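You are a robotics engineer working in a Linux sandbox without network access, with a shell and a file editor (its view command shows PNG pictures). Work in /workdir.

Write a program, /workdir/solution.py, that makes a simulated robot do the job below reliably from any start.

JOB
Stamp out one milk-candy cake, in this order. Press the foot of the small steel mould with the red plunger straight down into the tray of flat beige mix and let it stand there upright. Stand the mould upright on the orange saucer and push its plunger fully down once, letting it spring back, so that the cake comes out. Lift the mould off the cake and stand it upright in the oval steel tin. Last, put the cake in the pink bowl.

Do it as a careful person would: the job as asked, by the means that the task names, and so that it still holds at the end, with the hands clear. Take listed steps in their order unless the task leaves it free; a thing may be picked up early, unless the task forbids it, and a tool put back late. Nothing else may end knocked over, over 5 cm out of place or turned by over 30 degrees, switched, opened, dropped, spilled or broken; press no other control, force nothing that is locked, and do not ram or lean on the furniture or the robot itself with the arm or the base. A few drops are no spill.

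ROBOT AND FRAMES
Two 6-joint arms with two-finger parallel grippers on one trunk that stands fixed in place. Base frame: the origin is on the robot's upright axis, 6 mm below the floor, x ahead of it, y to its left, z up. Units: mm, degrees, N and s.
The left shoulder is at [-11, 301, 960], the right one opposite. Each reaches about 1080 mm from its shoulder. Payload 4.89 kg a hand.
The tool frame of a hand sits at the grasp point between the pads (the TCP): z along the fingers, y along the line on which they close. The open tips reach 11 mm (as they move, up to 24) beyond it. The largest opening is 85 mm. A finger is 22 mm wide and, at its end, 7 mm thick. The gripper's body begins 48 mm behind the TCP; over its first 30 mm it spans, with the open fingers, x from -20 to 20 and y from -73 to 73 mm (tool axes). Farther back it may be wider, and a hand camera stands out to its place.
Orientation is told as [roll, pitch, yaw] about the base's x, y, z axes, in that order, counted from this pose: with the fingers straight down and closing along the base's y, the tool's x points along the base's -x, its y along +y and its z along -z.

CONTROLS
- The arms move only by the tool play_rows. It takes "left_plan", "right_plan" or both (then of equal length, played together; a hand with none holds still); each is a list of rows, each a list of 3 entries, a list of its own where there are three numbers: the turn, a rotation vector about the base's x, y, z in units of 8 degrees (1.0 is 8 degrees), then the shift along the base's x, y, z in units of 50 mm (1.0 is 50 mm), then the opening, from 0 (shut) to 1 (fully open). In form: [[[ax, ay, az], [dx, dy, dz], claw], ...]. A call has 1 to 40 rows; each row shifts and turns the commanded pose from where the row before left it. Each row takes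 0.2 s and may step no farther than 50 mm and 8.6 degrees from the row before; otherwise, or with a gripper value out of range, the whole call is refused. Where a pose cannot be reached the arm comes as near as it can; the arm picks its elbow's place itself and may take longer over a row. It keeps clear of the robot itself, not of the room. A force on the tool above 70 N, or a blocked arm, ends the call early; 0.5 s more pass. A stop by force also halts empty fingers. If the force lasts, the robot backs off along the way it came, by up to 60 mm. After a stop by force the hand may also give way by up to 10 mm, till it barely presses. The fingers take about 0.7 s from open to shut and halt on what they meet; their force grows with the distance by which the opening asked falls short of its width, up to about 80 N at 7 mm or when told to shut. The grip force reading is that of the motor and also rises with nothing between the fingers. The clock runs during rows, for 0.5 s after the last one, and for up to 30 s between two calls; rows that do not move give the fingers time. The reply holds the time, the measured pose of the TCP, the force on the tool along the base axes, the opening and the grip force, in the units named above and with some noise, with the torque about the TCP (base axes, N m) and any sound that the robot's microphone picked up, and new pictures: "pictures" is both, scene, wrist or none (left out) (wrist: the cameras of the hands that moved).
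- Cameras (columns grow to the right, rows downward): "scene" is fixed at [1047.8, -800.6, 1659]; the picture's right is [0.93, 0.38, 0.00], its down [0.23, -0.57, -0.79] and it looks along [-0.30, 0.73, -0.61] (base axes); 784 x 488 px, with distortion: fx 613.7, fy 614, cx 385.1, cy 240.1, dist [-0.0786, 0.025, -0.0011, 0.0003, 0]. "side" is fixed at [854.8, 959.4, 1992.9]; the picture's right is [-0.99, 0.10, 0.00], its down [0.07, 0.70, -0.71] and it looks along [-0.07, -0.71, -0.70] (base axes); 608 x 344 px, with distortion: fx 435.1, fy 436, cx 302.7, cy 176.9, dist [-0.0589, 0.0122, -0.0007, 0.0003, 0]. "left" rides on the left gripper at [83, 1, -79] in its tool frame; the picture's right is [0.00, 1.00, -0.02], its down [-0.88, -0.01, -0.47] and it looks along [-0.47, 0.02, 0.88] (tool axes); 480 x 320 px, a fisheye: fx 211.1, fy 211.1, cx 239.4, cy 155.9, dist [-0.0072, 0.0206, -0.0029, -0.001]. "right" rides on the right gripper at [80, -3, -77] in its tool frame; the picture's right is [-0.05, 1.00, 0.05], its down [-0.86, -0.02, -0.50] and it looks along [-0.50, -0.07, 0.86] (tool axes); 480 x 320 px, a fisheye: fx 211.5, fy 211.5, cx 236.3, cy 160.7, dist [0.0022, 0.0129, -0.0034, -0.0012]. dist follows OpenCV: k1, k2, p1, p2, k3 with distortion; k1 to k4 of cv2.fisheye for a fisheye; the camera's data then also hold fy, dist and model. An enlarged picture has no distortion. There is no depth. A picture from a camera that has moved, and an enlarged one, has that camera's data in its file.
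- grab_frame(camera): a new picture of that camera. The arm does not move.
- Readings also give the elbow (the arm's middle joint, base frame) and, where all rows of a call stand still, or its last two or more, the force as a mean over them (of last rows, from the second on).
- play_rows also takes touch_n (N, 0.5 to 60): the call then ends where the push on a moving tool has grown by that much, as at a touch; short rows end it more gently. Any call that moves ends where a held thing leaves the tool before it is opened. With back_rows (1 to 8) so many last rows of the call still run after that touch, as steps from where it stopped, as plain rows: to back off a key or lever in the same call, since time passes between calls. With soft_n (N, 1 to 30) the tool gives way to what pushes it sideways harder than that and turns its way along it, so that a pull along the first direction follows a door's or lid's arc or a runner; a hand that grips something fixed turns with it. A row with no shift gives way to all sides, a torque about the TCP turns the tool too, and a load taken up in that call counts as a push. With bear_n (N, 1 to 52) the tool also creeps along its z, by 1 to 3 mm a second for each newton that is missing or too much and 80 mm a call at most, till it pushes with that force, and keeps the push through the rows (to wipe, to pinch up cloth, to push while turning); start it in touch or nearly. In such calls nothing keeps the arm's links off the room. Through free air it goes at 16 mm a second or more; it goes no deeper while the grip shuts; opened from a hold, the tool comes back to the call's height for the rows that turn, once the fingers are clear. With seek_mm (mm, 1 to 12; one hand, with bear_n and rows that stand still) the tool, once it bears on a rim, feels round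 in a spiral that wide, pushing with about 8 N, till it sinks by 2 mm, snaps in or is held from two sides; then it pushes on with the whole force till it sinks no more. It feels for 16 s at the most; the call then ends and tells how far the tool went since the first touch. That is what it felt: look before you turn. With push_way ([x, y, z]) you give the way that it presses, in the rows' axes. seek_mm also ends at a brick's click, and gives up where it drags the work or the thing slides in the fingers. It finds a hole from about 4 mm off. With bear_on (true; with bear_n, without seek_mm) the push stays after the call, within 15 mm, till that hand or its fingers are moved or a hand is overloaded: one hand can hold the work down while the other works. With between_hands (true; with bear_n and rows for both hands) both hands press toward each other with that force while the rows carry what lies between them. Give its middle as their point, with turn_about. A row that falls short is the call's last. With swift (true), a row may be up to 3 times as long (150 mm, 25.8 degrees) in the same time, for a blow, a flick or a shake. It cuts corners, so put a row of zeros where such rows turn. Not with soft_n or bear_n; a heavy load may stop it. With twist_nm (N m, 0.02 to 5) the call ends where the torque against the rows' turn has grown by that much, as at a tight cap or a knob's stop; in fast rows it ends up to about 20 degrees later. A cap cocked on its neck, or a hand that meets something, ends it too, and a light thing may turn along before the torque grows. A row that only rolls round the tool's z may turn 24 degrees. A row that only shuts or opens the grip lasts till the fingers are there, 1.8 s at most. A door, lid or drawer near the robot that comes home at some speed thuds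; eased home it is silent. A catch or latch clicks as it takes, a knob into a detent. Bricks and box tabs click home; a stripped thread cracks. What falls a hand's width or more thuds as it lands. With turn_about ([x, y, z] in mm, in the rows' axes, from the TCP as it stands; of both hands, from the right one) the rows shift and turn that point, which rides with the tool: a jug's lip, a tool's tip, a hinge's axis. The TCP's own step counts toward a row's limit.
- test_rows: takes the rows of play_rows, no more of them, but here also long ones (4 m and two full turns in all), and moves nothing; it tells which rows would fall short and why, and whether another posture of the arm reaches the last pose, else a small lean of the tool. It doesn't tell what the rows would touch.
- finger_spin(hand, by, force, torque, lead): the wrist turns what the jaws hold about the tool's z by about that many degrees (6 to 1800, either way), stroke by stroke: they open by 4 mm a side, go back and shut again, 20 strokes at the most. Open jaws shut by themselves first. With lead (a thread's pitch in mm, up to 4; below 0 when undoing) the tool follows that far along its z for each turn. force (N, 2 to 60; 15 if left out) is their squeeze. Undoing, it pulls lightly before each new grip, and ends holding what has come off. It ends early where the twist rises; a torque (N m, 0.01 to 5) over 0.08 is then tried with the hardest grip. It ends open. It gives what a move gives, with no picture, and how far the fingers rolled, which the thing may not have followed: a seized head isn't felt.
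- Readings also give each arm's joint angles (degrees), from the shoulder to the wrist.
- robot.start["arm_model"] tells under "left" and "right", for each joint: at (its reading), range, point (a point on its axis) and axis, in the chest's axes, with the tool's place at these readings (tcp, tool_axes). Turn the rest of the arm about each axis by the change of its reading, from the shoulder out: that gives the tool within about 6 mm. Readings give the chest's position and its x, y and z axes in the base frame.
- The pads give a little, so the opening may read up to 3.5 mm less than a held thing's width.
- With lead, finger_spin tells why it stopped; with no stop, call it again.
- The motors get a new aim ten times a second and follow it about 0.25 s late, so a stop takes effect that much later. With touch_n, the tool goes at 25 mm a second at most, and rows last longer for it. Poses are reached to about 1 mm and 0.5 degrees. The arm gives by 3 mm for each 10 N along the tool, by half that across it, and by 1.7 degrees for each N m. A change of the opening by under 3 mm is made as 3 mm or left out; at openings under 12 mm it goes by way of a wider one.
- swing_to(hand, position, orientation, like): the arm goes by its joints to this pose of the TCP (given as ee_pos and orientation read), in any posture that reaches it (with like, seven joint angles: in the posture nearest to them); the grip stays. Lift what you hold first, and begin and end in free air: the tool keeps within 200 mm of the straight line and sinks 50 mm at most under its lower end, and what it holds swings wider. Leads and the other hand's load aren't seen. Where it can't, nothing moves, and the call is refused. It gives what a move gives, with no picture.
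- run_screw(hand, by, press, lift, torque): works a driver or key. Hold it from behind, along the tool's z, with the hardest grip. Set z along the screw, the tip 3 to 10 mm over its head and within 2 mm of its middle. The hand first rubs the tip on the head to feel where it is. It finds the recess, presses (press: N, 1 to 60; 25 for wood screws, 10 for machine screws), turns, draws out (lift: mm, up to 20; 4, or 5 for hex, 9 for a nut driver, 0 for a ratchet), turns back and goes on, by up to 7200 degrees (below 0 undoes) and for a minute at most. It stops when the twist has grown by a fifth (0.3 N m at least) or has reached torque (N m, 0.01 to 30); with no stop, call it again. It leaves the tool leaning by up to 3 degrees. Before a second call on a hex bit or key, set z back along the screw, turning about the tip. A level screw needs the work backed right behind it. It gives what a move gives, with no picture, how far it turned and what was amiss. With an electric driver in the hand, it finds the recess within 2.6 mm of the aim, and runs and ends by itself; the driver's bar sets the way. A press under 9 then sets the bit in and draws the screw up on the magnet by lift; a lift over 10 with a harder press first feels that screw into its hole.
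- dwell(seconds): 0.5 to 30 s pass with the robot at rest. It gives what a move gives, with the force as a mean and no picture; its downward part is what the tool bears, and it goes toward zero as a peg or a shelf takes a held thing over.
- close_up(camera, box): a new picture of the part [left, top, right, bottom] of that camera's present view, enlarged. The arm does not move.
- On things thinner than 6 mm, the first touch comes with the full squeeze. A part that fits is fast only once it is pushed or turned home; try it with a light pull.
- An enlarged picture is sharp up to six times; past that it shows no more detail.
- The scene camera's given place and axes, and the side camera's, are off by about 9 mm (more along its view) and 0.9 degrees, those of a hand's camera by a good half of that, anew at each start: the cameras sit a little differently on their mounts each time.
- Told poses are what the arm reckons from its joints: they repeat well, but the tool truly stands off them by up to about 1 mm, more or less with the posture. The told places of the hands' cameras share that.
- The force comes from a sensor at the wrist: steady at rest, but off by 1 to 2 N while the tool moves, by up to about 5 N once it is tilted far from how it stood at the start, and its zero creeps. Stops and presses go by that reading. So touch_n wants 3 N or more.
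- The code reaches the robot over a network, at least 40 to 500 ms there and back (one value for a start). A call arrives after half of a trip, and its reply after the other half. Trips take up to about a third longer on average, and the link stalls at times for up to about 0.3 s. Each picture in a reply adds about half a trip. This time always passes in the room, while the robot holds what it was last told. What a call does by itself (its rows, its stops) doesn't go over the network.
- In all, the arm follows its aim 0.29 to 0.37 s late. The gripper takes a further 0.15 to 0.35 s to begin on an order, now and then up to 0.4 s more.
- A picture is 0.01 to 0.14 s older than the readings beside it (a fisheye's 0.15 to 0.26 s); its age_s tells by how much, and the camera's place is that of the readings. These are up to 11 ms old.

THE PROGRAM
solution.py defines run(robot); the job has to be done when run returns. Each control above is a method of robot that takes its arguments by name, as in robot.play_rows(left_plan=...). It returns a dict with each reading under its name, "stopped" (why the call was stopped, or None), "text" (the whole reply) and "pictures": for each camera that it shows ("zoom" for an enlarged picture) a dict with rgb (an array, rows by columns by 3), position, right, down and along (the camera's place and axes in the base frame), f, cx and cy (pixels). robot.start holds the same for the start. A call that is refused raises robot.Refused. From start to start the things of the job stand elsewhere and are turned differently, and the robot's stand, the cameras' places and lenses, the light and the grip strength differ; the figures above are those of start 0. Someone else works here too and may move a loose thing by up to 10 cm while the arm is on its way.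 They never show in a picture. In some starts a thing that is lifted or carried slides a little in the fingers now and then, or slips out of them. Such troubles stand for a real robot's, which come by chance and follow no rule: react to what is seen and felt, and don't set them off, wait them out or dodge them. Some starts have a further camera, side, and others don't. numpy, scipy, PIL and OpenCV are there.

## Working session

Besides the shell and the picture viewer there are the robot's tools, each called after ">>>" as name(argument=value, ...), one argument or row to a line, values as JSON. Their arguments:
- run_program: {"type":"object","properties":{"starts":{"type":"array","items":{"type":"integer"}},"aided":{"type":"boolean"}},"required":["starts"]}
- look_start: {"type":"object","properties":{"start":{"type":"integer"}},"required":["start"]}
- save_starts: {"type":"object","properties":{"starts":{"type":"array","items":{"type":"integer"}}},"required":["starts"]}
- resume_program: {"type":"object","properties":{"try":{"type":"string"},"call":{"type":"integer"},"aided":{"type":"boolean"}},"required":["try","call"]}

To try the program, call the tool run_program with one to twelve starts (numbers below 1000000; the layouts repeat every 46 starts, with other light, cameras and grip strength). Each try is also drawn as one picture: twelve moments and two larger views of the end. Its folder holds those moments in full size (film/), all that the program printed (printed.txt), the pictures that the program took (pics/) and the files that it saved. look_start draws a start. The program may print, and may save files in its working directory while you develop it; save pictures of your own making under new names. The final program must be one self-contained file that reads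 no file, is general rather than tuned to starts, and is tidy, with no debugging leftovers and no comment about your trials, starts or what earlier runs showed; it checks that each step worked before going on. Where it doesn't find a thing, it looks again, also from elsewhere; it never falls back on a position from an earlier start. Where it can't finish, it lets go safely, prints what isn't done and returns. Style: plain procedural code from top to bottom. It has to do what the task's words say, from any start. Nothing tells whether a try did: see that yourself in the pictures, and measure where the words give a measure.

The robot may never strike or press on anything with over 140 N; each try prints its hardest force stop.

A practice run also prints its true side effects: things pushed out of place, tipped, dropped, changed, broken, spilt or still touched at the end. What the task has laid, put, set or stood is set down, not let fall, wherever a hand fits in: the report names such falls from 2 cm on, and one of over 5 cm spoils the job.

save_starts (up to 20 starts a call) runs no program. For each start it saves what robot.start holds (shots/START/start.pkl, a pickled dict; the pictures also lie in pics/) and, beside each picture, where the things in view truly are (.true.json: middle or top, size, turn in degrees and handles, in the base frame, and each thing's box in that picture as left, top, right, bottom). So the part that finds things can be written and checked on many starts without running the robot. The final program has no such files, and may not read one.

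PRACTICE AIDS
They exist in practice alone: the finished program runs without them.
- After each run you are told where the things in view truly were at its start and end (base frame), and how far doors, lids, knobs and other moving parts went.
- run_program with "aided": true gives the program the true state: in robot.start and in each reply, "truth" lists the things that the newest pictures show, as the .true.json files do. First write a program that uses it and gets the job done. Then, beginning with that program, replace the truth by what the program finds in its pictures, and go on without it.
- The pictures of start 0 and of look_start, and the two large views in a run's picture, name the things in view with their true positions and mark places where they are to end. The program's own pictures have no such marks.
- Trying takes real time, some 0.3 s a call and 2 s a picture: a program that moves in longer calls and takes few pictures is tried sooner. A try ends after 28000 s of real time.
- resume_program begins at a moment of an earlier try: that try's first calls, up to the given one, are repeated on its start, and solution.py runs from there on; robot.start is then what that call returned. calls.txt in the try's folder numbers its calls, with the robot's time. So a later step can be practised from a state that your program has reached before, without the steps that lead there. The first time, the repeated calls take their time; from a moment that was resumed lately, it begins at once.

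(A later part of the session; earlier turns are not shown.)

View /tmp/m.png

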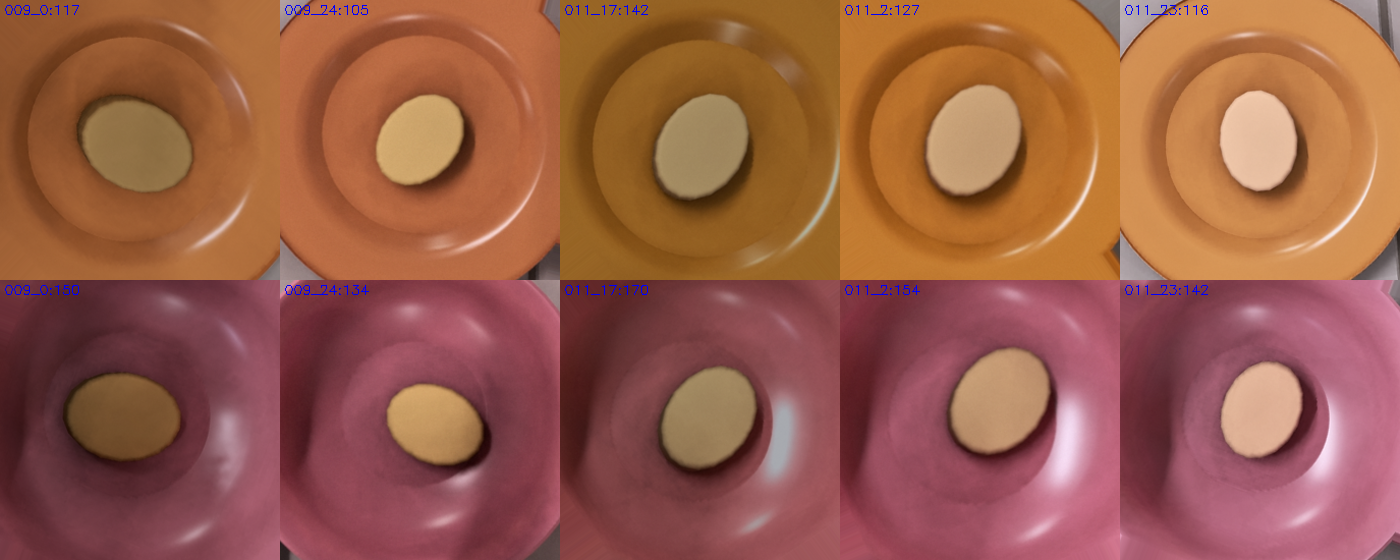

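```bash
cd /workdir && ls && cat build.sh && cat src/a_head.py src/b_see.py
```

```text
build.sh
dev
pics
runs
shots
solution.py
src
start0
tab.py
tab2.py
#!/bin/sh
# ./build.sh [dev]
cd /workdir; cat src/*.py > solution.py; [ "$1" = dev ] && cat dev/wrap.py >> solution.py; python3 -m py_compile solution.py; rm -rf __pycache__; wc -l solution.py
"""Stamp out one milk-candy cake with the polvoron mould and put it in the pink bowl.

Units are mm, degrees and N, in the base frame. Sizes of things are nominal and are multiplied by
the scale of the workplace, which is measured on the mould's knob.
"""
from itertools import product
from types import SimpleNamespace

import cv2
import numpy as np
from scipy.ndimage import map_coordinates
from scipy.spatial.transform import Rotation

HANDS = ('left', 'right')
OTHER_HAND = {'left': 'right', 'right': 'left'}
SIDE = {'left': -1.0, 'right': 1.0}
UP = np.array([0.0, 0.0, 1.0])
TRIES = 8

# The arms. "Swing" is the tool's heading off the plane of its arm; the last joint can't pass a swing of 0.
UPPER_ARM, FOREARM, WRIST_ASIDE, WRIST_LINK, HAND_LENGTH = 425.0, 392.0, 134.0, 100.0, 242.0
LONGEST_SPAN = 813.0
SWINGS = [*range(14, 135, 6), *range(346, 225, -6)]
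CAMERA_MOUNT = np.array([82.0, 0.0, -78.0])
CLEAR_SIGHT = np.array([-0.375, 0.0, 0.927])
FULL_OPENING, LOOK_OPENING, STEM_OPENING = 85.0, 70.0, 48.0
STEM_CROSSING = 15.0
SURVEY_Z, TRAVEL_HEIGHT = 1280.0, 170.0

# The things. Axes are half axes.
COUNTER_HEIGHT = 927.0
FOOT_AXES, FOOT_HEIGHT = (28.0, 21.5), 29.5
STEM_WIDTH = 19.0
BAR_AXES, BAR_HEIGHT = (29.5, 5.2), 89.0
KNOB_RADIUS, KNOB_HEIGHT, MOULD_HEIGHT = 12.37, 109.5, 114.0
PLUNGER_TRAVEL = 12.7
CAKE_AXES, CAKE_HEIGHT = (22.2, 17.1), 13.5
TIN_BOTTOM_AXES = (60.0, 38.0)
BOWL_PROFILE = (0, 30, 42, 50, 57, 61, 66, 70, 71), (6, 6, 10, 16, 26, 36, 59, 59, 0)
# The rim's axes and height, the floor's height, and the sizes that the vessel comes in.
VESSELS = {
    'bowl': SimpleNamespace(axes=(68.5, 68.5), rim=59.0, floor=6.0, sizes=(0.98, 1.0, 1.02)),
    'saucer': SimpleNamespace(axes=(75.0, 75.0), rim=18.0, floor=5.5, sizes=np.arange(0.9, 1.11, 0.02)),
    'tray': SimpleNamespace(axes=(88.5, 73.0), rim=32.0, floor=18.5, sizes=(1.0,)),
    'tin': SimpleNamespace(axes=(71.0, 46.5), rim=38.0, floor=4.0, sizes=(0.98, 1.02)),
}

# What the program knows about the robot and the counter as it goes.
world = SimpleNamespace()


class Stuck(Exception):
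    """The job cannot be finished."""


class Mishap(Exception):
    """A step went wrong and can be tried again."""



# ---------------------------------------------------------------- pictures

def unit(vector):
    return np.asarray(vector, float) / np.linalg.norm(vector)


def level(heading):
    """The level unit vector with this heading."""
    return np.array([np.cos(np.radians(heading)), np.sin(np.radians(heading)), 0.0])


def wrap(angle, period=360.0):
    return (angle + period / 2) % period - period / 2


def apart(a, b):
    """Distance between two places, seen from above."""
    return np.hypot(a[..., 0] - b[..., 0], a[..., 1] - b[..., 1])


def in_working_range(places):
    return np.minimum(*(apart(places, world.base[hand]) for hand in HANDS)) < 1150


def above_counter(place, height):
    return np.array([place[0], place[1], world.counter + height])


def project(cam, points):
    """Pixels of points; those that the lens can't see fall far outside the picture."""
    offset = np.asarray(points, float) - cam['position']
    x, y, z = offset @ cam['right'], offset @ cam['down'], offset @ cam['along']
    off_axis = np.hypot(x, y) + 1e-9
    angle = np.arctan2(off_axis, z)
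    if cam.get('model') == 'fisheye':
        bent = angle * np.polyval([*cam['dist'][::-1], 1.0], angle ** 2) / off_axis
        u, v, limit = x * bent, y * bent, 1.08
    else:
        u, v, limit = x / np.maximum(z, 1.0), y / np.maximum(z, 1.0), 1.2
        if cam.get('model') == 'radial':
            k1, k2, p1, p2, k3 = cam['dist']
            r2 = u * u + v * v
            gain = 1 + k1 * r2 + k2 * r2 ** 2 + k3 * r2 ** 3
            u, v, limit = (u * gain + 2 * p1 * u * v + p2 * (r2 + 2 * u * u),
                           v * gain + p1 * (r2 + 2 * v * v) + 2 * p2 * u * v, 0.95)
    pixels = np.stack([cam['cx'] + cam['f'] * u, cam['cy'] + cam.get('fy', cam['f']) * v], -1)
    return np.where((angle < limit)[..., None], pixels, -1e4)


def sample(cam, points):
    """The picture's colours at a grid of points, and which of the points are in view."""
    pixels = project(cam, points).astype(np.float32)
    rows, columns = cam['rgb'].shape[:2]
    seen = (pixels >= 0).all(-1) & (pixels[..., 0] <= columns - 1) & (pixels[..., 1] <= rows - 1)
    image = cv2.remap(cam['rgb'].astype(np.float32), pixels, None, cv2.INTER_LINEAR, borderMode=cv2.BORDER_REPLICATE)
    return image, seen


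def top_view(cam, centre, half, pitch):
    """The picture laid out on the level plane through centre: colours, what is in view, and places."""
    steps = np.arange(-int(half / pitch), int(half / pitch) + 1) * pitch
    x, y = np.meshgrid(steps, steps)
    places = centre + np.stack([x, y, 0 * x], -1)
    return (*sample(cam, places), places)


def at_height(cam, point, z):
    """Where the camera's line of sight through point has the height z."""
    line = point - cam['position']
    return cam['position'] + line * (z - cam['position'][2]) / line[2]


def balanced(cam, white=None):
    """The picture with its colours divided by that of the tiles, which fill most of any wide view."""
    rgb = cam['rgb'].astype(np.float32)
    if white is None:
        high, low = rgb.max(2), rgb.min(2)
        pale = (high > 60) & (low > 0.55 * high)
        unclipped = rgb[pale & (high < 250)]
        white = 180.0
        if len(unclipped) > 200:
            white = np.median(unclipped / unclipped.mean(1, keepdims=True), 0) * np.median(rgb[pale].mean(1))
    return dict(cam, rgb=rgb / white, white=white)


def colour_mask(image, name):
    """Where a balanced picture has the colour of the named thing."""
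    hue, saturation, value = cv2.split(cv2.cvtColor(image, cv2.COLOR_RGB2HSV))
    hue = wrap(hue)
    if name == 'knob':
        mask = (hue > -20) & (hue < 12) & (saturation > 0.57) & (value > 0.15)
    elif name == 'reddish':
        mask = (hue > -30) & (hue < 14) & (saturation > 0.36) & (value > 0.15)
    elif name == 'bowl':
        mask = (hue > -40) & (hue < -2) & (saturation > 0.2) & (saturation < 0.56) & (value > 0.25)
    elif name == 'saucer':
        mask = (hue > 16) & (hue < 48) & (saturation > 0.3) & (value > 0.25)
    elif name == 'tray':
        mask = (hue > 24) & (hue < 64) & (saturation > 0.2) & (saturation < 0.68) & (value > 0.35)
    elif name == 'tin':
        mask = (saturation < 0.25) & (value > 0.3)
    else:
        mask = (saturation > 0.3) & (value > 0.4)
    return mask.astype(np.float32)


def edge_field(image, seen):
    """Edges as vectors of twice the gradient's angle, of length near 1 where the edge is clear."""
    tone = cv2.GaussianBlur(np.log(image + 0.15), (0, 0), 0.8)
    gx, gy = cv2.Sobel(tone, -1, 1, 0, scale=0.125), cv2.Sobel(tone, -1, 0, 1, scale=0.125)
    xx, yy, xy = (cv2.GaussianBlur(part.mean(2), (0, 0), 1.0) for part in (gx * gx, gy * gy, gx * gy))
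    weight = cv2.erode(seen.astype(np.float32), np.ones((5, 5))) / (xx + yy + 0.025 ** 2)
    return (xx - yy) * weight, 2 * xy * weight


def outline(axes, yaw, square=False, count=240):
    """Points on an oval or a rectangle about the origin, and the angle of the normal at each."""
    turn = (np.arange(count) + 0.5) * 2 * np.pi / count
    x, y = np.cos(turn), np.sin(turn)
    normal = np.arctan2(y / axes[1], x / axes[0])
    if square:
        normal = np.round(turn / (np.pi / 2)) * np.pi / 2
        x, y = np.array([x, y]) / np.maximum(np.abs(x), np.abs(y))
    points = np.outer(x * axes[0], level(yaw)) + np.outer(y * axes[1], level(yaw + 90))
    return points, normal + np.radians(yaw)


def outline_kernels(points, normal):
    """Kernels for an outline in pixels: its two edge parts, its inside, and a band around it."""
    half = int(np.abs(points).max() * 1.25) + 2
    cosine, sine, inside, around = np.zeros((4, 2 * half + 1, 2 * half + 1), np.float32)
    corners = [np.round(points[:, :2] * grow + half).astype(np.int32) for grow in (1.0, 0.92, 1.22, 1.08)]
    np.add.at(cosine, (corners[0][:, 1], corners[0][:, 0]), np.cos(2 * normal) / len(normal))
    np.add.at(sine, (corners[0][:, 1], corners[0][:, 0]), np.sin(2 * normal) / len(normal))
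    cv2.fillPoly(inside, [corners[1]], 1.0)
    cv2.fillPoly(around, [corners[2]], 1.0)
    cv2.fillPoly(around, [corners[3]], 0.0)
    return cosine, sine, inside / inside.sum(), around / around.sum()


def correlate(image, kernel):
    return cv2.filter2D(image, -1, kernel, borderType=cv2.BORDER_CONSTANT)


def match_vessel(cam, name, near, within, pitch, sizes=None):
    """The best match of a vessel's outline and colour in a balanced picture; its score runs from 0 to 1."""
    vessel = VESSELS[name]
    axes = np.array(vessel.axes) * world.scale
    half = within + 1.4 * axes[0]
    image, seen, places = top_view(cam, above_counter(near, vessel.rim * world.scale), half, pitch)
    rim_edges = edge_field(image, seen)
    colour = colour_mask(image, name) * seen
    visible = (seen & (image.max(2) > 0.22)).astype(np.float32)
    allowed = (apart(places, near) <= within) & in_working_range(places)
    for other in VESSELS.keys() & world.things.keys() - {name}:
        allowed &= apart(places, world.things[other].place) > 50
    if name == 'tin':
        bottom_edges = edge_field(*top_view(cam, above_counter(near, 2.0), half, pitch)[:2])
        any_colour = colour_mask(image, 'any')
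    best = None
    for size in vessel.sizes if sizes is None else sizes:
        for yaw in range(0, 180, 180 if axes[0] == axes[1] else 6):
            *kernels, inside, around = outline_kernels(*outline(axes * size / pitch, yaw, name == 'tray'))
            score = sum(map(correlate, rim_edges, kernels))
            share = correlate(colour, inside) / np.maximum(correlate(visible, inside), 0.5)
            if name == 'tin':
                kernels = outline_kernels(*outline(np.array(TIN_BOTTOM_AXES) * world.scale * size / pitch, yaw))
                score = 0.6 * score + 0.4 * sum(map(correlate, bottom_edges, kernels))
                score *= np.clip(share / 0.6, 0, 1) * np.clip(1.1 - 2 * correlate(any_colour, inside), 0, 1)
            else:
                score *= np.clip((share - correlate(colour, around)) / 0.25, 0, 1)
            score *= allowed
            peak = np.unravel_index(score.argmax(), score.shape)
            if best is None or score[peak] > best.score:
                best = SimpleNamespace(score=float(score[peak]), yaw=yaw, size=size,
                                       place=above_counter(places[peak], vessel.floor * world.scale))
    return best


def knob_candidates(cam, near, within, height):
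    """Places of the red spots in a balanced picture that are as big as the knob, the most like it first."""
    pitch = 1.5
    image, seen, places = top_view(cam, above_counter(near, height), within, pitch)
    reddish = colour_mask(image, 'reddish') * seen
    radius = KNOB_RADIUS * world.scale / pitch
    spots = []
    for mask in (colour_mask(image, 'knob') * seen, reddish):
        mask = cv2.morphologyEx(mask.astype(np.uint8), cv2.MORPH_CLOSE, np.ones((3, 3)))
        for contour in cv2.findContours(mask, cv2.RETR_EXTERNAL, cv2.CHAIN_APPROX_NONE)[0]:
            narrow, wide = (np.sort(cv2.minAreaRect(contour)[1]) + 1) / (2 * radius)
            column, row = contour[:, 0].mean(0).round().astype(int)
            if narrow < 0.25 or not 0.6 < wide < 2.0 or not in_working_range(places[row, column]):
                continue
            area = cv2.contourArea(contour) + len(contour) / 2
            red_nearby = reddish[max(0, row - 20):row + 21, max(0, column - 20):column + 21].sum() / area - 1
            fullness = area / (np.pi * narrow * wide * radius ** 2)
            unlike = abs(narrow - 1) + 0.5 * abs(wide - 1.15) + abs(fullness - 1) + min(abs(red_nearby) / 2, 0.8)
            spots.append((unlike, places[row, column]))
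    distinct = []
    for unlike, place in sorted(spots, key=lambda spot: spot[0]):
        if unlike < 1.3 and all(apart(place, other) > 20 for other in distinct):
            distinct.append(place)
    return distinct


def edge_along(image, starts, directions, span):
    """How many pixels from each start, along its direction, the colour changes most steeply."""
    steps = np.arange(-span, span + 0.1, 0.25)
    pixels = (starts[:, None] + steps[:, None] * directions[:, None]).astype(np.float32)
    profiles = cv2.remap(cv2.GaussianBlur(image, (0, 0), 1.0), pixels, None, cv2.INTER_CUBIC)
    slope = np.linalg.norm(np.gradient(profiles, axis=1), axis=2)
    weight = np.maximum(slope - 0.7 * slope.max(1, keepdims=True), 1e-9)
    return weight @ steps / weight.sum(1)


def knob_outline(cam, guess):
    """The knob's middle and outline on the plane through guess that faces the camera, or None."""
    pitch, half = 0.25, 35.0
    sight = unit(guess - cam['position'])
    across = unit(np.cross(cam['down'], sight))
    plane = np.array([across, np.cross(sight, across)])
    steps = np.arange(-half, half, pitch)
    image, seen = sample(cam, guess + np.stack(np.meshgrid(steps, steps), -1) @ plane)
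    for colour in ('knob', 'reddish'):
        mask = cv2.morphologyEx((colour_mask(image, colour) * seen).astype(np.uint8), cv2.MORPH_OPEN, np.ones((3, 3)))
        contours = cv2.findContours(mask, cv2.RETR_EXTERNAL, cv2.CHAIN_APPROX_NONE)[0]
        for contour in sorted(contours, key=cv2.contourArea, reverse=True)[:3]:
            hull = cv2.convexHull(contour)
            filled = cv2.fillPoly(np.zeros_like(mask), [hull], 1)
            grown = cv2.dilate(filled, np.ones((9, 9))) > 0
            whole = seen[grown].all() and grown.sum() == grown[1:-1, 1:-1].sum()
            wide = max(cv2.minAreaRect(hull)[1]) * pitch / (2 * KNOB_RADIUS * world.scale)
            if whole and 0.5 < wide < 1.8 and cv2.contourArea(contour) > 0.85 * cv2.contourArea(hull):
                rim = cv2.findContours(filled, cv2.RETR_EXTERNAL, cv2.CHAIN_APPROX_NONE)[0][0][:, 0].astype(float)
                outward = rim - rim.mean(0)
                outward /= np.linalg.norm(outward, axis=1, keepdims=True)
                rim += outward * edge_along(image, rim, outward, 4)[:, None]
                middle, sides, _ = cv2.fitEllipse(rim.astype(np.float32))
                return guess + (np.array(middle) * pitch - half) @ plane, np.sort(sides) * pitch / 2
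    return None


def outline_score(cam, centre, shapes, pitch):
    """How well the picture's edges follow each of the level outlines about centre."""
    half = max(np.abs(points).max() for points, _ in shapes) + 6
    image, seen, _ = top_view(cam, centre, half, pitch)
    edge_cos, edge_sin = edge_field(image, seen)
    scores = []
    for points, normal in shapes:
        pixels = points[:, 1::-1].T / pitch + len(image) // 2
        scores.append(np.mean(map_coordinates(edge_cos, pixels, order=1) * np.cos(2 * normal)
                              + map_coordinates(edge_sin, pixels, order=1) * np.sin(2 * normal)))
    return np.array(scores)


def mould_yaw(cam, foot):
    """The heading of the cross bar of a mould that stands at foot, and how well it matches."""
    scale = world.scale
    yaws = np.arange(0.0, 180.0)
    along = np.linspace(15, BAR_AXES[0] - 1, 14)
    along, across = (grid.ravel() for grid in np.meshgrid(np.r_[-along, along], np.array([-1, -0.8, 0.8, 1]) * BAR_AXES[1]))
    bars = [((np.outer(along, level(yaw)) + np.outer(across, level(yaw + 90))) * scale, np.radians(yaw + 90)) for yaw in yaws]
    feet = [outline(np.array(FOOT_AXES) * scale, yaw) for yaw in yaws]
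    score = (0.6 * outline_score(cam, foot + UP * BAR_HEIGHT * scale, bars, 0.5)
             + 0.4 * outline_score(cam, foot + UP * FOOT_HEIGHT * scale, feet, 0.8))
    return float(yaws[score.argmax()]), float(score.max())


def finger_tip(opening):
    """How far the finger tips reach beyond the TCP at this opening."""
    return np.sqrt(57.5 ** 2 - (opening / 2 - 5.6) ** 2) - 33.0


def pad_outline(opening):
    """Points on the pads' outline as the hand's camera sees it, and the outward way at each, in tool axes."""
    tip, edges = finger_tip(opening), []
    for side in (-1, 1):
        face = side * opening / 2
        edges += [((-11.0, face, z), (0, -side, 0)) for z in np.linspace(tip - 35, tip - 6, 14)]
        edges += [((x, face, tip), (0, -side, 0)) for x in np.linspace(-6, 6, 10)]
        edges += [((9.6, face + side * y, tip - 1.0), (1, 0, 0)) for y in np.linspace(1, 6, 10)]
        edges += [((-11.0, face + side * y, tip - 37.5), (0, 0, -1)) for y in np.linspace(0.8, 2.5, 5)]
    return np.array(edges, float).transpose(1, 0, 2)


def camera_error(cam, tcp, axes, opening):
    """The error of a hand camera's told place in tool axes, from where it sees the pads; None if they aren't clear."""
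    points, outward = pad_outline(opening) @ axes.T
    tone = dict(cam, rgb=cv2.GaussianBlur(np.minimum(cam['rgb'].mean(2), 0.8), (0, 0), 1.2))
    error = np.zeros(3)
    for span, count, width in ((13.0, 53, 0.8), (0.6, 13, 0.3)):
        steps, depths = np.linspace(-span, span, count), np.linspace(-1, 1, 13) * max(span, 2.0)
        tries = error + np.stack(np.meshgrid(steps, steps, depths), -1) @ [cam['right'], cam['down'], cam['along']]
        shifted = tcp + points - tries[..., None, :]
        outer, inner = (sample(tone, (shifted + step * outward).reshape(count * count, -1, 3))[0] for step in (width, -width))
        contrast = (outer - inner).reshape(-1, len(points))
        best = contrast.sum(1).argmax()
        error = tries.reshape(-1, 3)[best]
    return error @ axes if np.median(contrast[best]) > 0.15 else None


def clutter(cam, spot):
    """Under 1 where a balanced picture shows bare tiles around a spot on the counter; more the less it does."""
    image, seen, places = top_view(cam, spot, 75, 2.5)
    near = apart(places, spot) < 65
    if not seen[near].all() or (image[near].max(1) < 0.2).any():
        return 2.0
    tone = cv2.morphologyEx(cv2.GaussianBlur(np.log(image + 0.15), (0, 0), 0.7), cv2.MORPH_CLOSE, np.ones((5, 5)))
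    detail = np.abs(tone - cv2.GaussianBlur(tone, (0, 0), 3.0)).max(2)
    return float(np.percentile(detail[near], 97) / 0.03 + 20 * colour_mask(image, 'any')[near].mean())
```

```bash
cd /workdir && cat src/c_arm.py src/d_plan.py
```

```text
# ---------------------------------------------------------------- arms

def pose(hand, tcp, heading, tilt):
    """The pose in which the tool leans forward along heading by tilt, with its camera on top."""
    forward, cosine, sine = level(heading), *level(tilt)[:2]
    axes = np.array([cosine * forward + sine * UP, level(heading - 90), sine * forward - cosine * UP]).T
    return SimpleNamespace(hand=hand, tcp=np.asarray(tcp, float), heading=heading, tilt=tilt, axes=axes)


def moved(start, offset):
    return pose(start.hand, start.tcp + offset, start.heading, start.tilt)


def drawn_back(start, distance):
    return moved(start, -distance * start.axes[:, 2])


def swung(hand, tcp, swing, tilt):
    """The pose with this swing."""
    offset = tcp - world.base[hand]
    aside = SIDE[hand] * WRIST_ASIDE + HAND_LENGTH * level(tilt)[1] * level(swing)[1]
    plane = np.arctan2(offset[1], offset[0]) - np.arcsin(np.clip(aside / np.hypot(*offset[:2]), -1, 1))
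    return pose(hand, tcp, np.degrees(plane) + swing, tilt)


def hand_pose(hand):
    """The hand's measured pose."""
    turn = Rotation.from_euler('xyz', world.reading[hand + '_orientation'], degrees=True)
    axes = turn.as_matrix() @ np.diag([-1.0, 1.0, -1.0])
    heading = np.degrees(np.arctan2(axes[0, 1], -axes[1, 1]))
    tilt = np.degrees(np.arctan2(axes[:, 2] @ level(heading), -axes[2, 2]))
    return SimpleNamespace(hand=hand, tcp=np.array(world.reading[hand + '_ee_pos']), heading=heading, tilt=tilt, axes=axes)


def posture(goal):
    """How the arm stands at a pose."""
    base, side, fingers = world.base[goal.hand], SIDE[goal.hand], goal.axes[:, 2]
    wrist = goal.tcp - HAND_LENGTH * fingers
    bearing = np.arctan2(wrist[1] - base[1], wrist[0] - base[0])
    plane = np.degrees(bearing - side * np.arcsin(min(1.0, WRIST_ASIDE / apart(wrist, base))))
    forward, aside = level(plane), side * WRIST_ASIDE * level(plane + 90)
    forearm_end = wrist - WRIST_LINK * unit((fingers @ forward) * UP - fingers[2] * forward) - aside
    ahead, rise = (forearm_end - base) @ forward, forearm_end[2] - base[2]
    span = np.hypot(ahead, rise)
    lift = np.arctan2(rise, ahead) + np.arccos(np.clip((span ** 2 + UPPER_ARM ** 2 - FOREARM ** 2) / (2 * span * UPPER_ARM), -1, 1))
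    elbow = base + UPPER_ARM * (np.cos(lift) * forward + np.sin(lift) * UP)
    return SimpleNamespace(swing=(goal.heading - plane) % 360, forward=forward, ahead=ahead, span=span,
                           joints=np.array([elbow + aside, elbow, forearm_end, forearm_end + aside, wrist]))


def within_reach(goal):
    """The pose, drawn toward the arm's base as far as the arm needs."""
    for _ in range(3):
        arm = posture(goal)
        if arm.span > LONGEST_SPAN:
            goal = moved(goal, arm.forward * (LONGEST_SPAN - arm.span) * arm.span / arm.ahead)
    return goal


def play(hand, steps, **limits):
    """Play steps of (turn, shift) at the hand's present opening. Returns whether the hand was stopped."""
    rows = [[list(np.divide(turn, 8.0)), list(np.divide(shift, 50.0)), world.opening[hand] / FULL_OPENING]
            for turn, shift in steps]
    for first in range(0, len(rows), 40):
        world.reading = world.robot.play_rows(**{hand + '_plan': rows[first:first + 40]}, **limits)
        if world.reading['stopped']:
            return True
    return False


def standing_still(count):
    return [(np.zeros(3), np.zeros(3))] * count


def grip(hand, opening):
    """Bring the fingers to an opening. Returns the width and the force that they then read."""
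    world.opening[hand] = opening
    for _ in range(3):
        if not play(hand, standing_still(4)):
            break
    return world.reading[hand + '_gripper_width'], world.reading[hand + '_gripper_force']


def steps_between(start, goal, stride):
    """Steps along the straight line between two poses, kept within the arm's reach."""
    ends = [np.r_[end.tcp, posture(end).swing, end.tilt] for end in (start, goal)]
    count = int(max(np.linalg.norm(goal.tcp - start.tcp) / stride, np.linalg.norm((ends[1] - ends[0])[3:]) / 7)) + 1
    for _ in range(TRIES):
        way = [within_reach(swung(goal.hand, point[:3], *point[3:])) for point in np.linspace(*ends, count + 1)[1:-1]]
        steps = [(Rotation.from_matrix(after.axes @ before.axes.T).as_rotvec(degrees=True), after.tcp - before.tcp)
                 for before, after in zip([start, *way], [*way, goal])]
        if (np.linalg.norm(steps, axis=2) < (8.4, 49.0)).all():
            return steps
        count += 1 + count // 4
    raise Mishap('the arm has no smooth way to its goal')


def glide(goal, stride=40.0, **limits):
    """Move straight to a pose, and make sure that the hand is there."""
    goal = within_reach(goal)
    for _ in range(2):
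        if play(goal.hand, steps_between(hand_pose(goal.hand), goal, stride) + standing_still(2), **limits):
            raise Mishap(world.reading['stopped'])
        miss = np.linalg.norm(hand_pose(goal.hand).tcp - goal.tcp)
        if miss < 1.2:
            break
    if miss > 6:
        raise Mishap(f'the {goal.hand} hand fell {miss:.0f} mm short')


def feel_down(hand, depth, force):
    """Sink slowly by depth at most, until the push has grown by force. Returns whether it did."""
    count = int(depth / 1.2) + 1
    return play(hand, [(np.zeros(3), -UP * depth / count)] * count, touch_n=force)


def press(hand):
    """From a light touch, press down for a moment with the 10 N or so that the arm's give makes of 5 mm."""
    play(hand, [(np.zeros(3), -2.5 * UP)] * 2 + standing_still(5) + [(np.zeros(3), 2.5 * UP)] * 2)


def parking_place(hand):
    return np.array([330.0, -SIDE[hand] * 600.0, SURVEY_Z])


def park(hand):
    """Take the hand high up beside its own shoulder, out of the other's way."""
    glide(swung(hand, parking_place(hand), 180.0, 0.0))
    world.parked.add(hand)


def travel(goal):
    """Move through free air to a pose above the things on the counter."""
    if OTHER_HAND[goal.hand] not in world.parked:
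        park(OTHER_HAND[goal.hand])
    if abs(posture(goal).swing - posture(hand_pose(goal.hand)).swing) > 185:
        park(goal.hand)
    world.parked.discard(goal.hand)
    glide(goal, 30.0 if world.holder else 45.0)


# ---------------------------------------------------------------- planning

def gripper_points(opening):
    """Points on the edges of the gripper's underside, in tool axes."""
    tip, face = finger_tip(opening), opening / 2
    lines = [[(-10, face, tip), (-10, face + 7, tip), (-11, face + 13, tip - 20), (-13.5, face + 14, tip - 38),
              (-13.5, face + 30, tip - 47), (-13.5, 69, -72), (-20, 38, -83), (-30, 24, -101)],
             [(10, face, tip), (10, face + 7, tip), (11, face + 13, tip - 20)],
             [(-19.5, face + 12, tip - 40), (-19.5, 18, -77)],
             [(-20, 0, -48), (-38, 0, -90), (-58, 20, -95), (-58, 20, -125), (-42, 0, -140), (-42, 0, -HAND_LENGTH)]]
    half = np.concatenate([np.linspace(a, b, 12) for line in lines for a, b in zip(line, line[1:])])
    return np.r_[half, half * (1, -1, 1)]


def extent(name):
    """The radius and the height of the upright cylinder that holds a thing."""
    if name == 'mould':
        return BAR_AXES[0] * world.scale, world.things[name].place[2] - world.counter + MOULD_HEIGHT * world.scale
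    return VESSELS[name].axes[0] * world.scale, VESSELS[name].rim * world.scale


def effort(goal, working_on=()):
    """How awkward a pose is: infinite where the arm can't take it or would touch another known thing."""
    arm = posture(goal)
    if arm.span > LONGEST_SPAN + 0.1 or arm.ahead < 200 or not 11 < abs(wrap(arm.swing)) < 150:
        return np.inf
    links = np.concatenate([np.linspace(a, b, 12) for a, b in zip(arm.joints, arm.joints[1:])])
    fingers = goal.tcp + world.gripper @ goal.axes.T
    room = links[:, 2].min() - world.counter - 60
    for name in world.things.keys() - {'cake', *working_on} - ({world.held} if world.holder else set()):
        radius, height = extent(name)
        for points, thickness in ((links, 55), (fingers, 0)):
            beside, above = apart(points, world.things[name].place) - radius, points[:, 2] - world.counter - height
            room = min(room, np.hypot(np.maximum(beside, 0), np.maximum(above, 0)).min() - thickness)
    other = OTHER_HAND[goal.hand]
    other_arm = np.linspace(world.base[other], parking_place(other), 4)
    arms_apart = apart(np.r_[links, [goal.tcp]], other_arm[:, None]).min()
    if room < 3 or arms_apart < 300:
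        return np.inf
    wrist_outward = np.hypot(*arm.joints[-1, :2]) - np.hypot(*goal.tcp[:2]) + HAND_LENGTH * level(goal.tilt)[1]
    excesses = (arm.span - 770) / 40, (380 - arm.ahead) / 80, (25 - room) / 10, (420 - arms_apart) / 60
    return wrist_outward / 80 + np.maximum(excesses, 0).sum()


def detour(goal):
    """How far the robot has to go from where it is to take up a pose."""
    return abs(posture(goal).swing - posture(hand_pose(goal.hand)).swing) / 400 + 0.3 * (goal.hand in world.parked)


def cheapest(options):
    """The choice of least cost among (cost, choice), or None if none is possible."""
    cost, choice = min(options, key=lambda option: option[0], default=(np.inf, None))
    return choice if np.isfinite(cost) else None


def station(like, place, z):
    """The pose at height z, turned like the given one, from which the camera sees place just beyond the fingers."""
    camera, sight = like.axes @ CAMERA_MOUNT, like.axes @ CLEAR_SIGHT
    return pose(like.hand, place - camera - sight * (place[2] - camera[2] - z) / sight[2], like.heading, like.tilt)


def viewpoint(place, z, unlike=None):
    """A good pose at height z for looking at place, turned away from the pose unlike. A load stays level."""
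    hands, tilts = ([world.holder], [hand_pose(world.holder).tilt]) if world.holder else (HANDS, (45.0, 25.0))
    options = []
    for hand, swing, tilt in product(hands, SWINGS[::2], tilts):
        wanted = station(swung(hand, place, swing, tilt), place, z)
        view = within_reach(wanted)
        alike = unlike is not None and abs(wrap(view.heading - unlike.heading)) < 35
        options.append((effort(view) + apart(view.tcp, wanted.tcp) / 50 + detour(view) + 5 * alike, view))
    return cheapest(options)


def stem_pose(like, foot):
    """The pose, turned like the given one, in which the fingers hold the stem of a mould that stands at foot."""
    crossing = foot + UP * (FOOT_HEIGHT * world.scale + 17.5)
    return drawn_back(pose(like.hand, crossing, like.heading, like.tilt), STEM_CROSSING)


def stem_effort(goal, vessel):
    """The effort of holding the stem at a pose and of lifting the foot from there over the vessel's rim."""
    lift = 12 + (VESSELS[vessel].rim - VESSELS[vessel].floor if vessel else 25) * world.scale
    ways = goal, moved(goal, UP * lift), within_reach(drawn_back(goal, 150))
    return max(effort(way, ('mould', vessel)) for way in ways)


def settings(hand, tilt, swing, foot, vessel):
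    """The ways, as (cost, pose), to stand the mould at foot when it is held with this tilt and swing."""
    goals = [(stem_pose(swung(hand, foot, other, tilt), foot), other) for other in SWINGS]
    return [(stem_effort(goal, vessel) + abs(other - swing) / 150, goal) for goal, other in goals
            if (other < 180) == (swing < 180)]


def plan_mould_grasp(vessel):
    """The best grasp of the mould for taking it to a vessel; the bar must lie along or across the fingers."""
    mould, options = world.things['mould'], []
    for hand, tilt, quarter, slack in product(HANDS, (45.0, 50.0), range(4), (0, -7, 7)):
        grasp = stem_pose(pose(hand, mould.place, mould.yaw + 90 * quarter + slack, tilt), mould.place)
        cost = stem_effort(grasp, vessel_under(mould.place)) + abs(slack) / 7 + (tilt - 45) / 4 + detour(grasp)
        if np.isfinite(cost):
            onward = settings(hand, tilt, posture(grasp).swing, world.things[vessel].place, vessel)
            options.append((cost + min(30, *(option[0] for option in onward)), grasp))
    return cheapest(options)


def plan_push():
    """The best pose in which the lower edge of the shut fingers' tips rests on the middle of the knob."""
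    top, options = world.things['mould'].place + UP * MOULD_HEIGHT * world.scale, []
    for hand, swing, tilt in product(HANDS, SWINGS, (45.0, 55.0)):
        push = swung(hand, top, swing, tilt)
        push = moved(push, -push.axes @ (-10.1, 0.0, finger_tip(0.0) - 0.9))
        ways = moved(push, UP * 12), within_reach(moved(drawn_back(push, 70), -UP * 20))
        options.append((max(effort(way, ('mould',)) for way in ways) + 3 * detour(push) + (tilt - 45) / 5, push))
    return cheapest(options)


def rise_over_bowl(points, margin):
    """How far points, given from the counter under the bowl's middle, must rise to clear the bowl by margin."""
    radii, heights = np.array(BOWL_PROFILE) * world.scale
    distance = np.hypot(points[:, 0], points[:, 1])
    wall = np.max([np.interp(distance + shift, radii, heights) for shift in (-margin, 0, margin)], 0)
    return (wall + margin - points[:, 2]).max()


def releases(hand, grasp_tilt, width):
    """The ways, as (cost, pose), to let go of the cake as low in the bowl as the hand gets without touching it."""
    bowl, options = above_counter(world.things['bowl'].place, 0.0), []
    middle = cake_in_hand(grasp_tilt, width)
    edge = outline(np.full(2, np.mean(CAKE_AXES) * world.scale), 0, count=24)[0] - UP * CAKE_HEIGHT * world.scale / 2
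    edge = edge @ pose(hand, bowl, 0.0, grasp_tilt).axes
    fingers = gripper_points(width + 8) - middle
    for tilt, beyond in product(np.arange(20.0, 56.0, 2.5), range(-24, 13, 4)):
        if abs(tilt - grasp_tilt) > 20:
            continue
        axes, ahead = pose(hand, bowl, 0.0, tilt).axes, beyond * level(0)
        height = max(rise_over_bowl(ahead + fingers @ axes.T, 3.0), rise_over_bowl(ahead + edge @ axes.T, 1.5))
        fall = height - (VESSELS['bowl'].floor + CAKE_HEIGHT / 2) * world.scale
        for swing in (14, 20, 28, 40, 55, 305, 320, 332, 340, 346):
            goal = swung(hand, bowl, swing, tilt)
            goal = moved(goal, UP * height + beyond * level(goal.heading) - goal.axes @ middle)
            entry = moved(goal, UP * (VESSELS['bowl'].rim * world.scale + 25 - height) - (28 + beyond) * level(goal.heading))
            cost = max(effort(goal, ('bowl',)), effort(entry, ('bowl',)))
            options.append((cost + fall / 4 + abs(beyond) / 20 + abs(tilt - grasp_tilt) / 20, goal))
    return options


def cake_in_hand(tilt, width):
    """The middle of the held cake in tool axes: the pads' lowest corners reach almost down to its underside."""
    corner = np.array([-8.0, 0.0, finger_tip(width) - 3.0])
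    to_middle = np.array([np.interp(tilt, (25, 45), (5.0, 0.0)), 0.0, CAKE_HEIGHT * world.scale / 2 - 3.0 - 1.5])
    return corner + to_middle @ pose(None, UP, 0.0, tilt).axes


def cake_width(heading):
    """The cake's width between fingers that come with this heading."""
    cosine, sine = level(heading - world.things['cake'].yaw)[:2]
    return 2 * world.scale * world.things['cake'].size * np.hypot(CAKE_AXES[0] * sine, CAKE_AXES[1] * cosine)


def plan_cake_grasp():
    """The best grasp of the cake for taking it to the bowl, across its narrow side if that can be."""
    cake, options = world.things['cake'], []
    narrow, under = cake_width(cake.yaw), (vessel_under(cake.place),)
    for hand, tilt in product(HANDS, (25.0, 35.0, 42.5, 50.0, 55.0)):
        grasps = []
        for swing in SWINGS:
            grasp = swung(hand, cake.place + UP * CAKE_HEIGHT * world.scale / 2, swing, tilt)
            width = cake_width(grasp.heading)
            grasp = moved(grasp, -grasp.axes @ cake_in_hand(tilt, width))
            ways = grasp, moved(grasp, UP * 20), within_reach(station(grasp, cake.place, world.counter + TRAVEL_HEIGHT))
            grasps.append((max(effort(way, under) for way in ways) + (width - narrow) / 5 + tilt / 30, grasp))
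        if cheapest(grasps):
            onward = [(cost, posture(goal).swing < 180) for cost, goal in releases(hand, tilt, narrow + 4) if cost < np.inf]
            for cost, grasp in grasps:
                side = posture(grasp).swing < 180
                cost += min((more for more, other in onward if other == side), default=np.inf)
                options.append((cost + detour(grasp), grasp))
    return cheapest(options)
```

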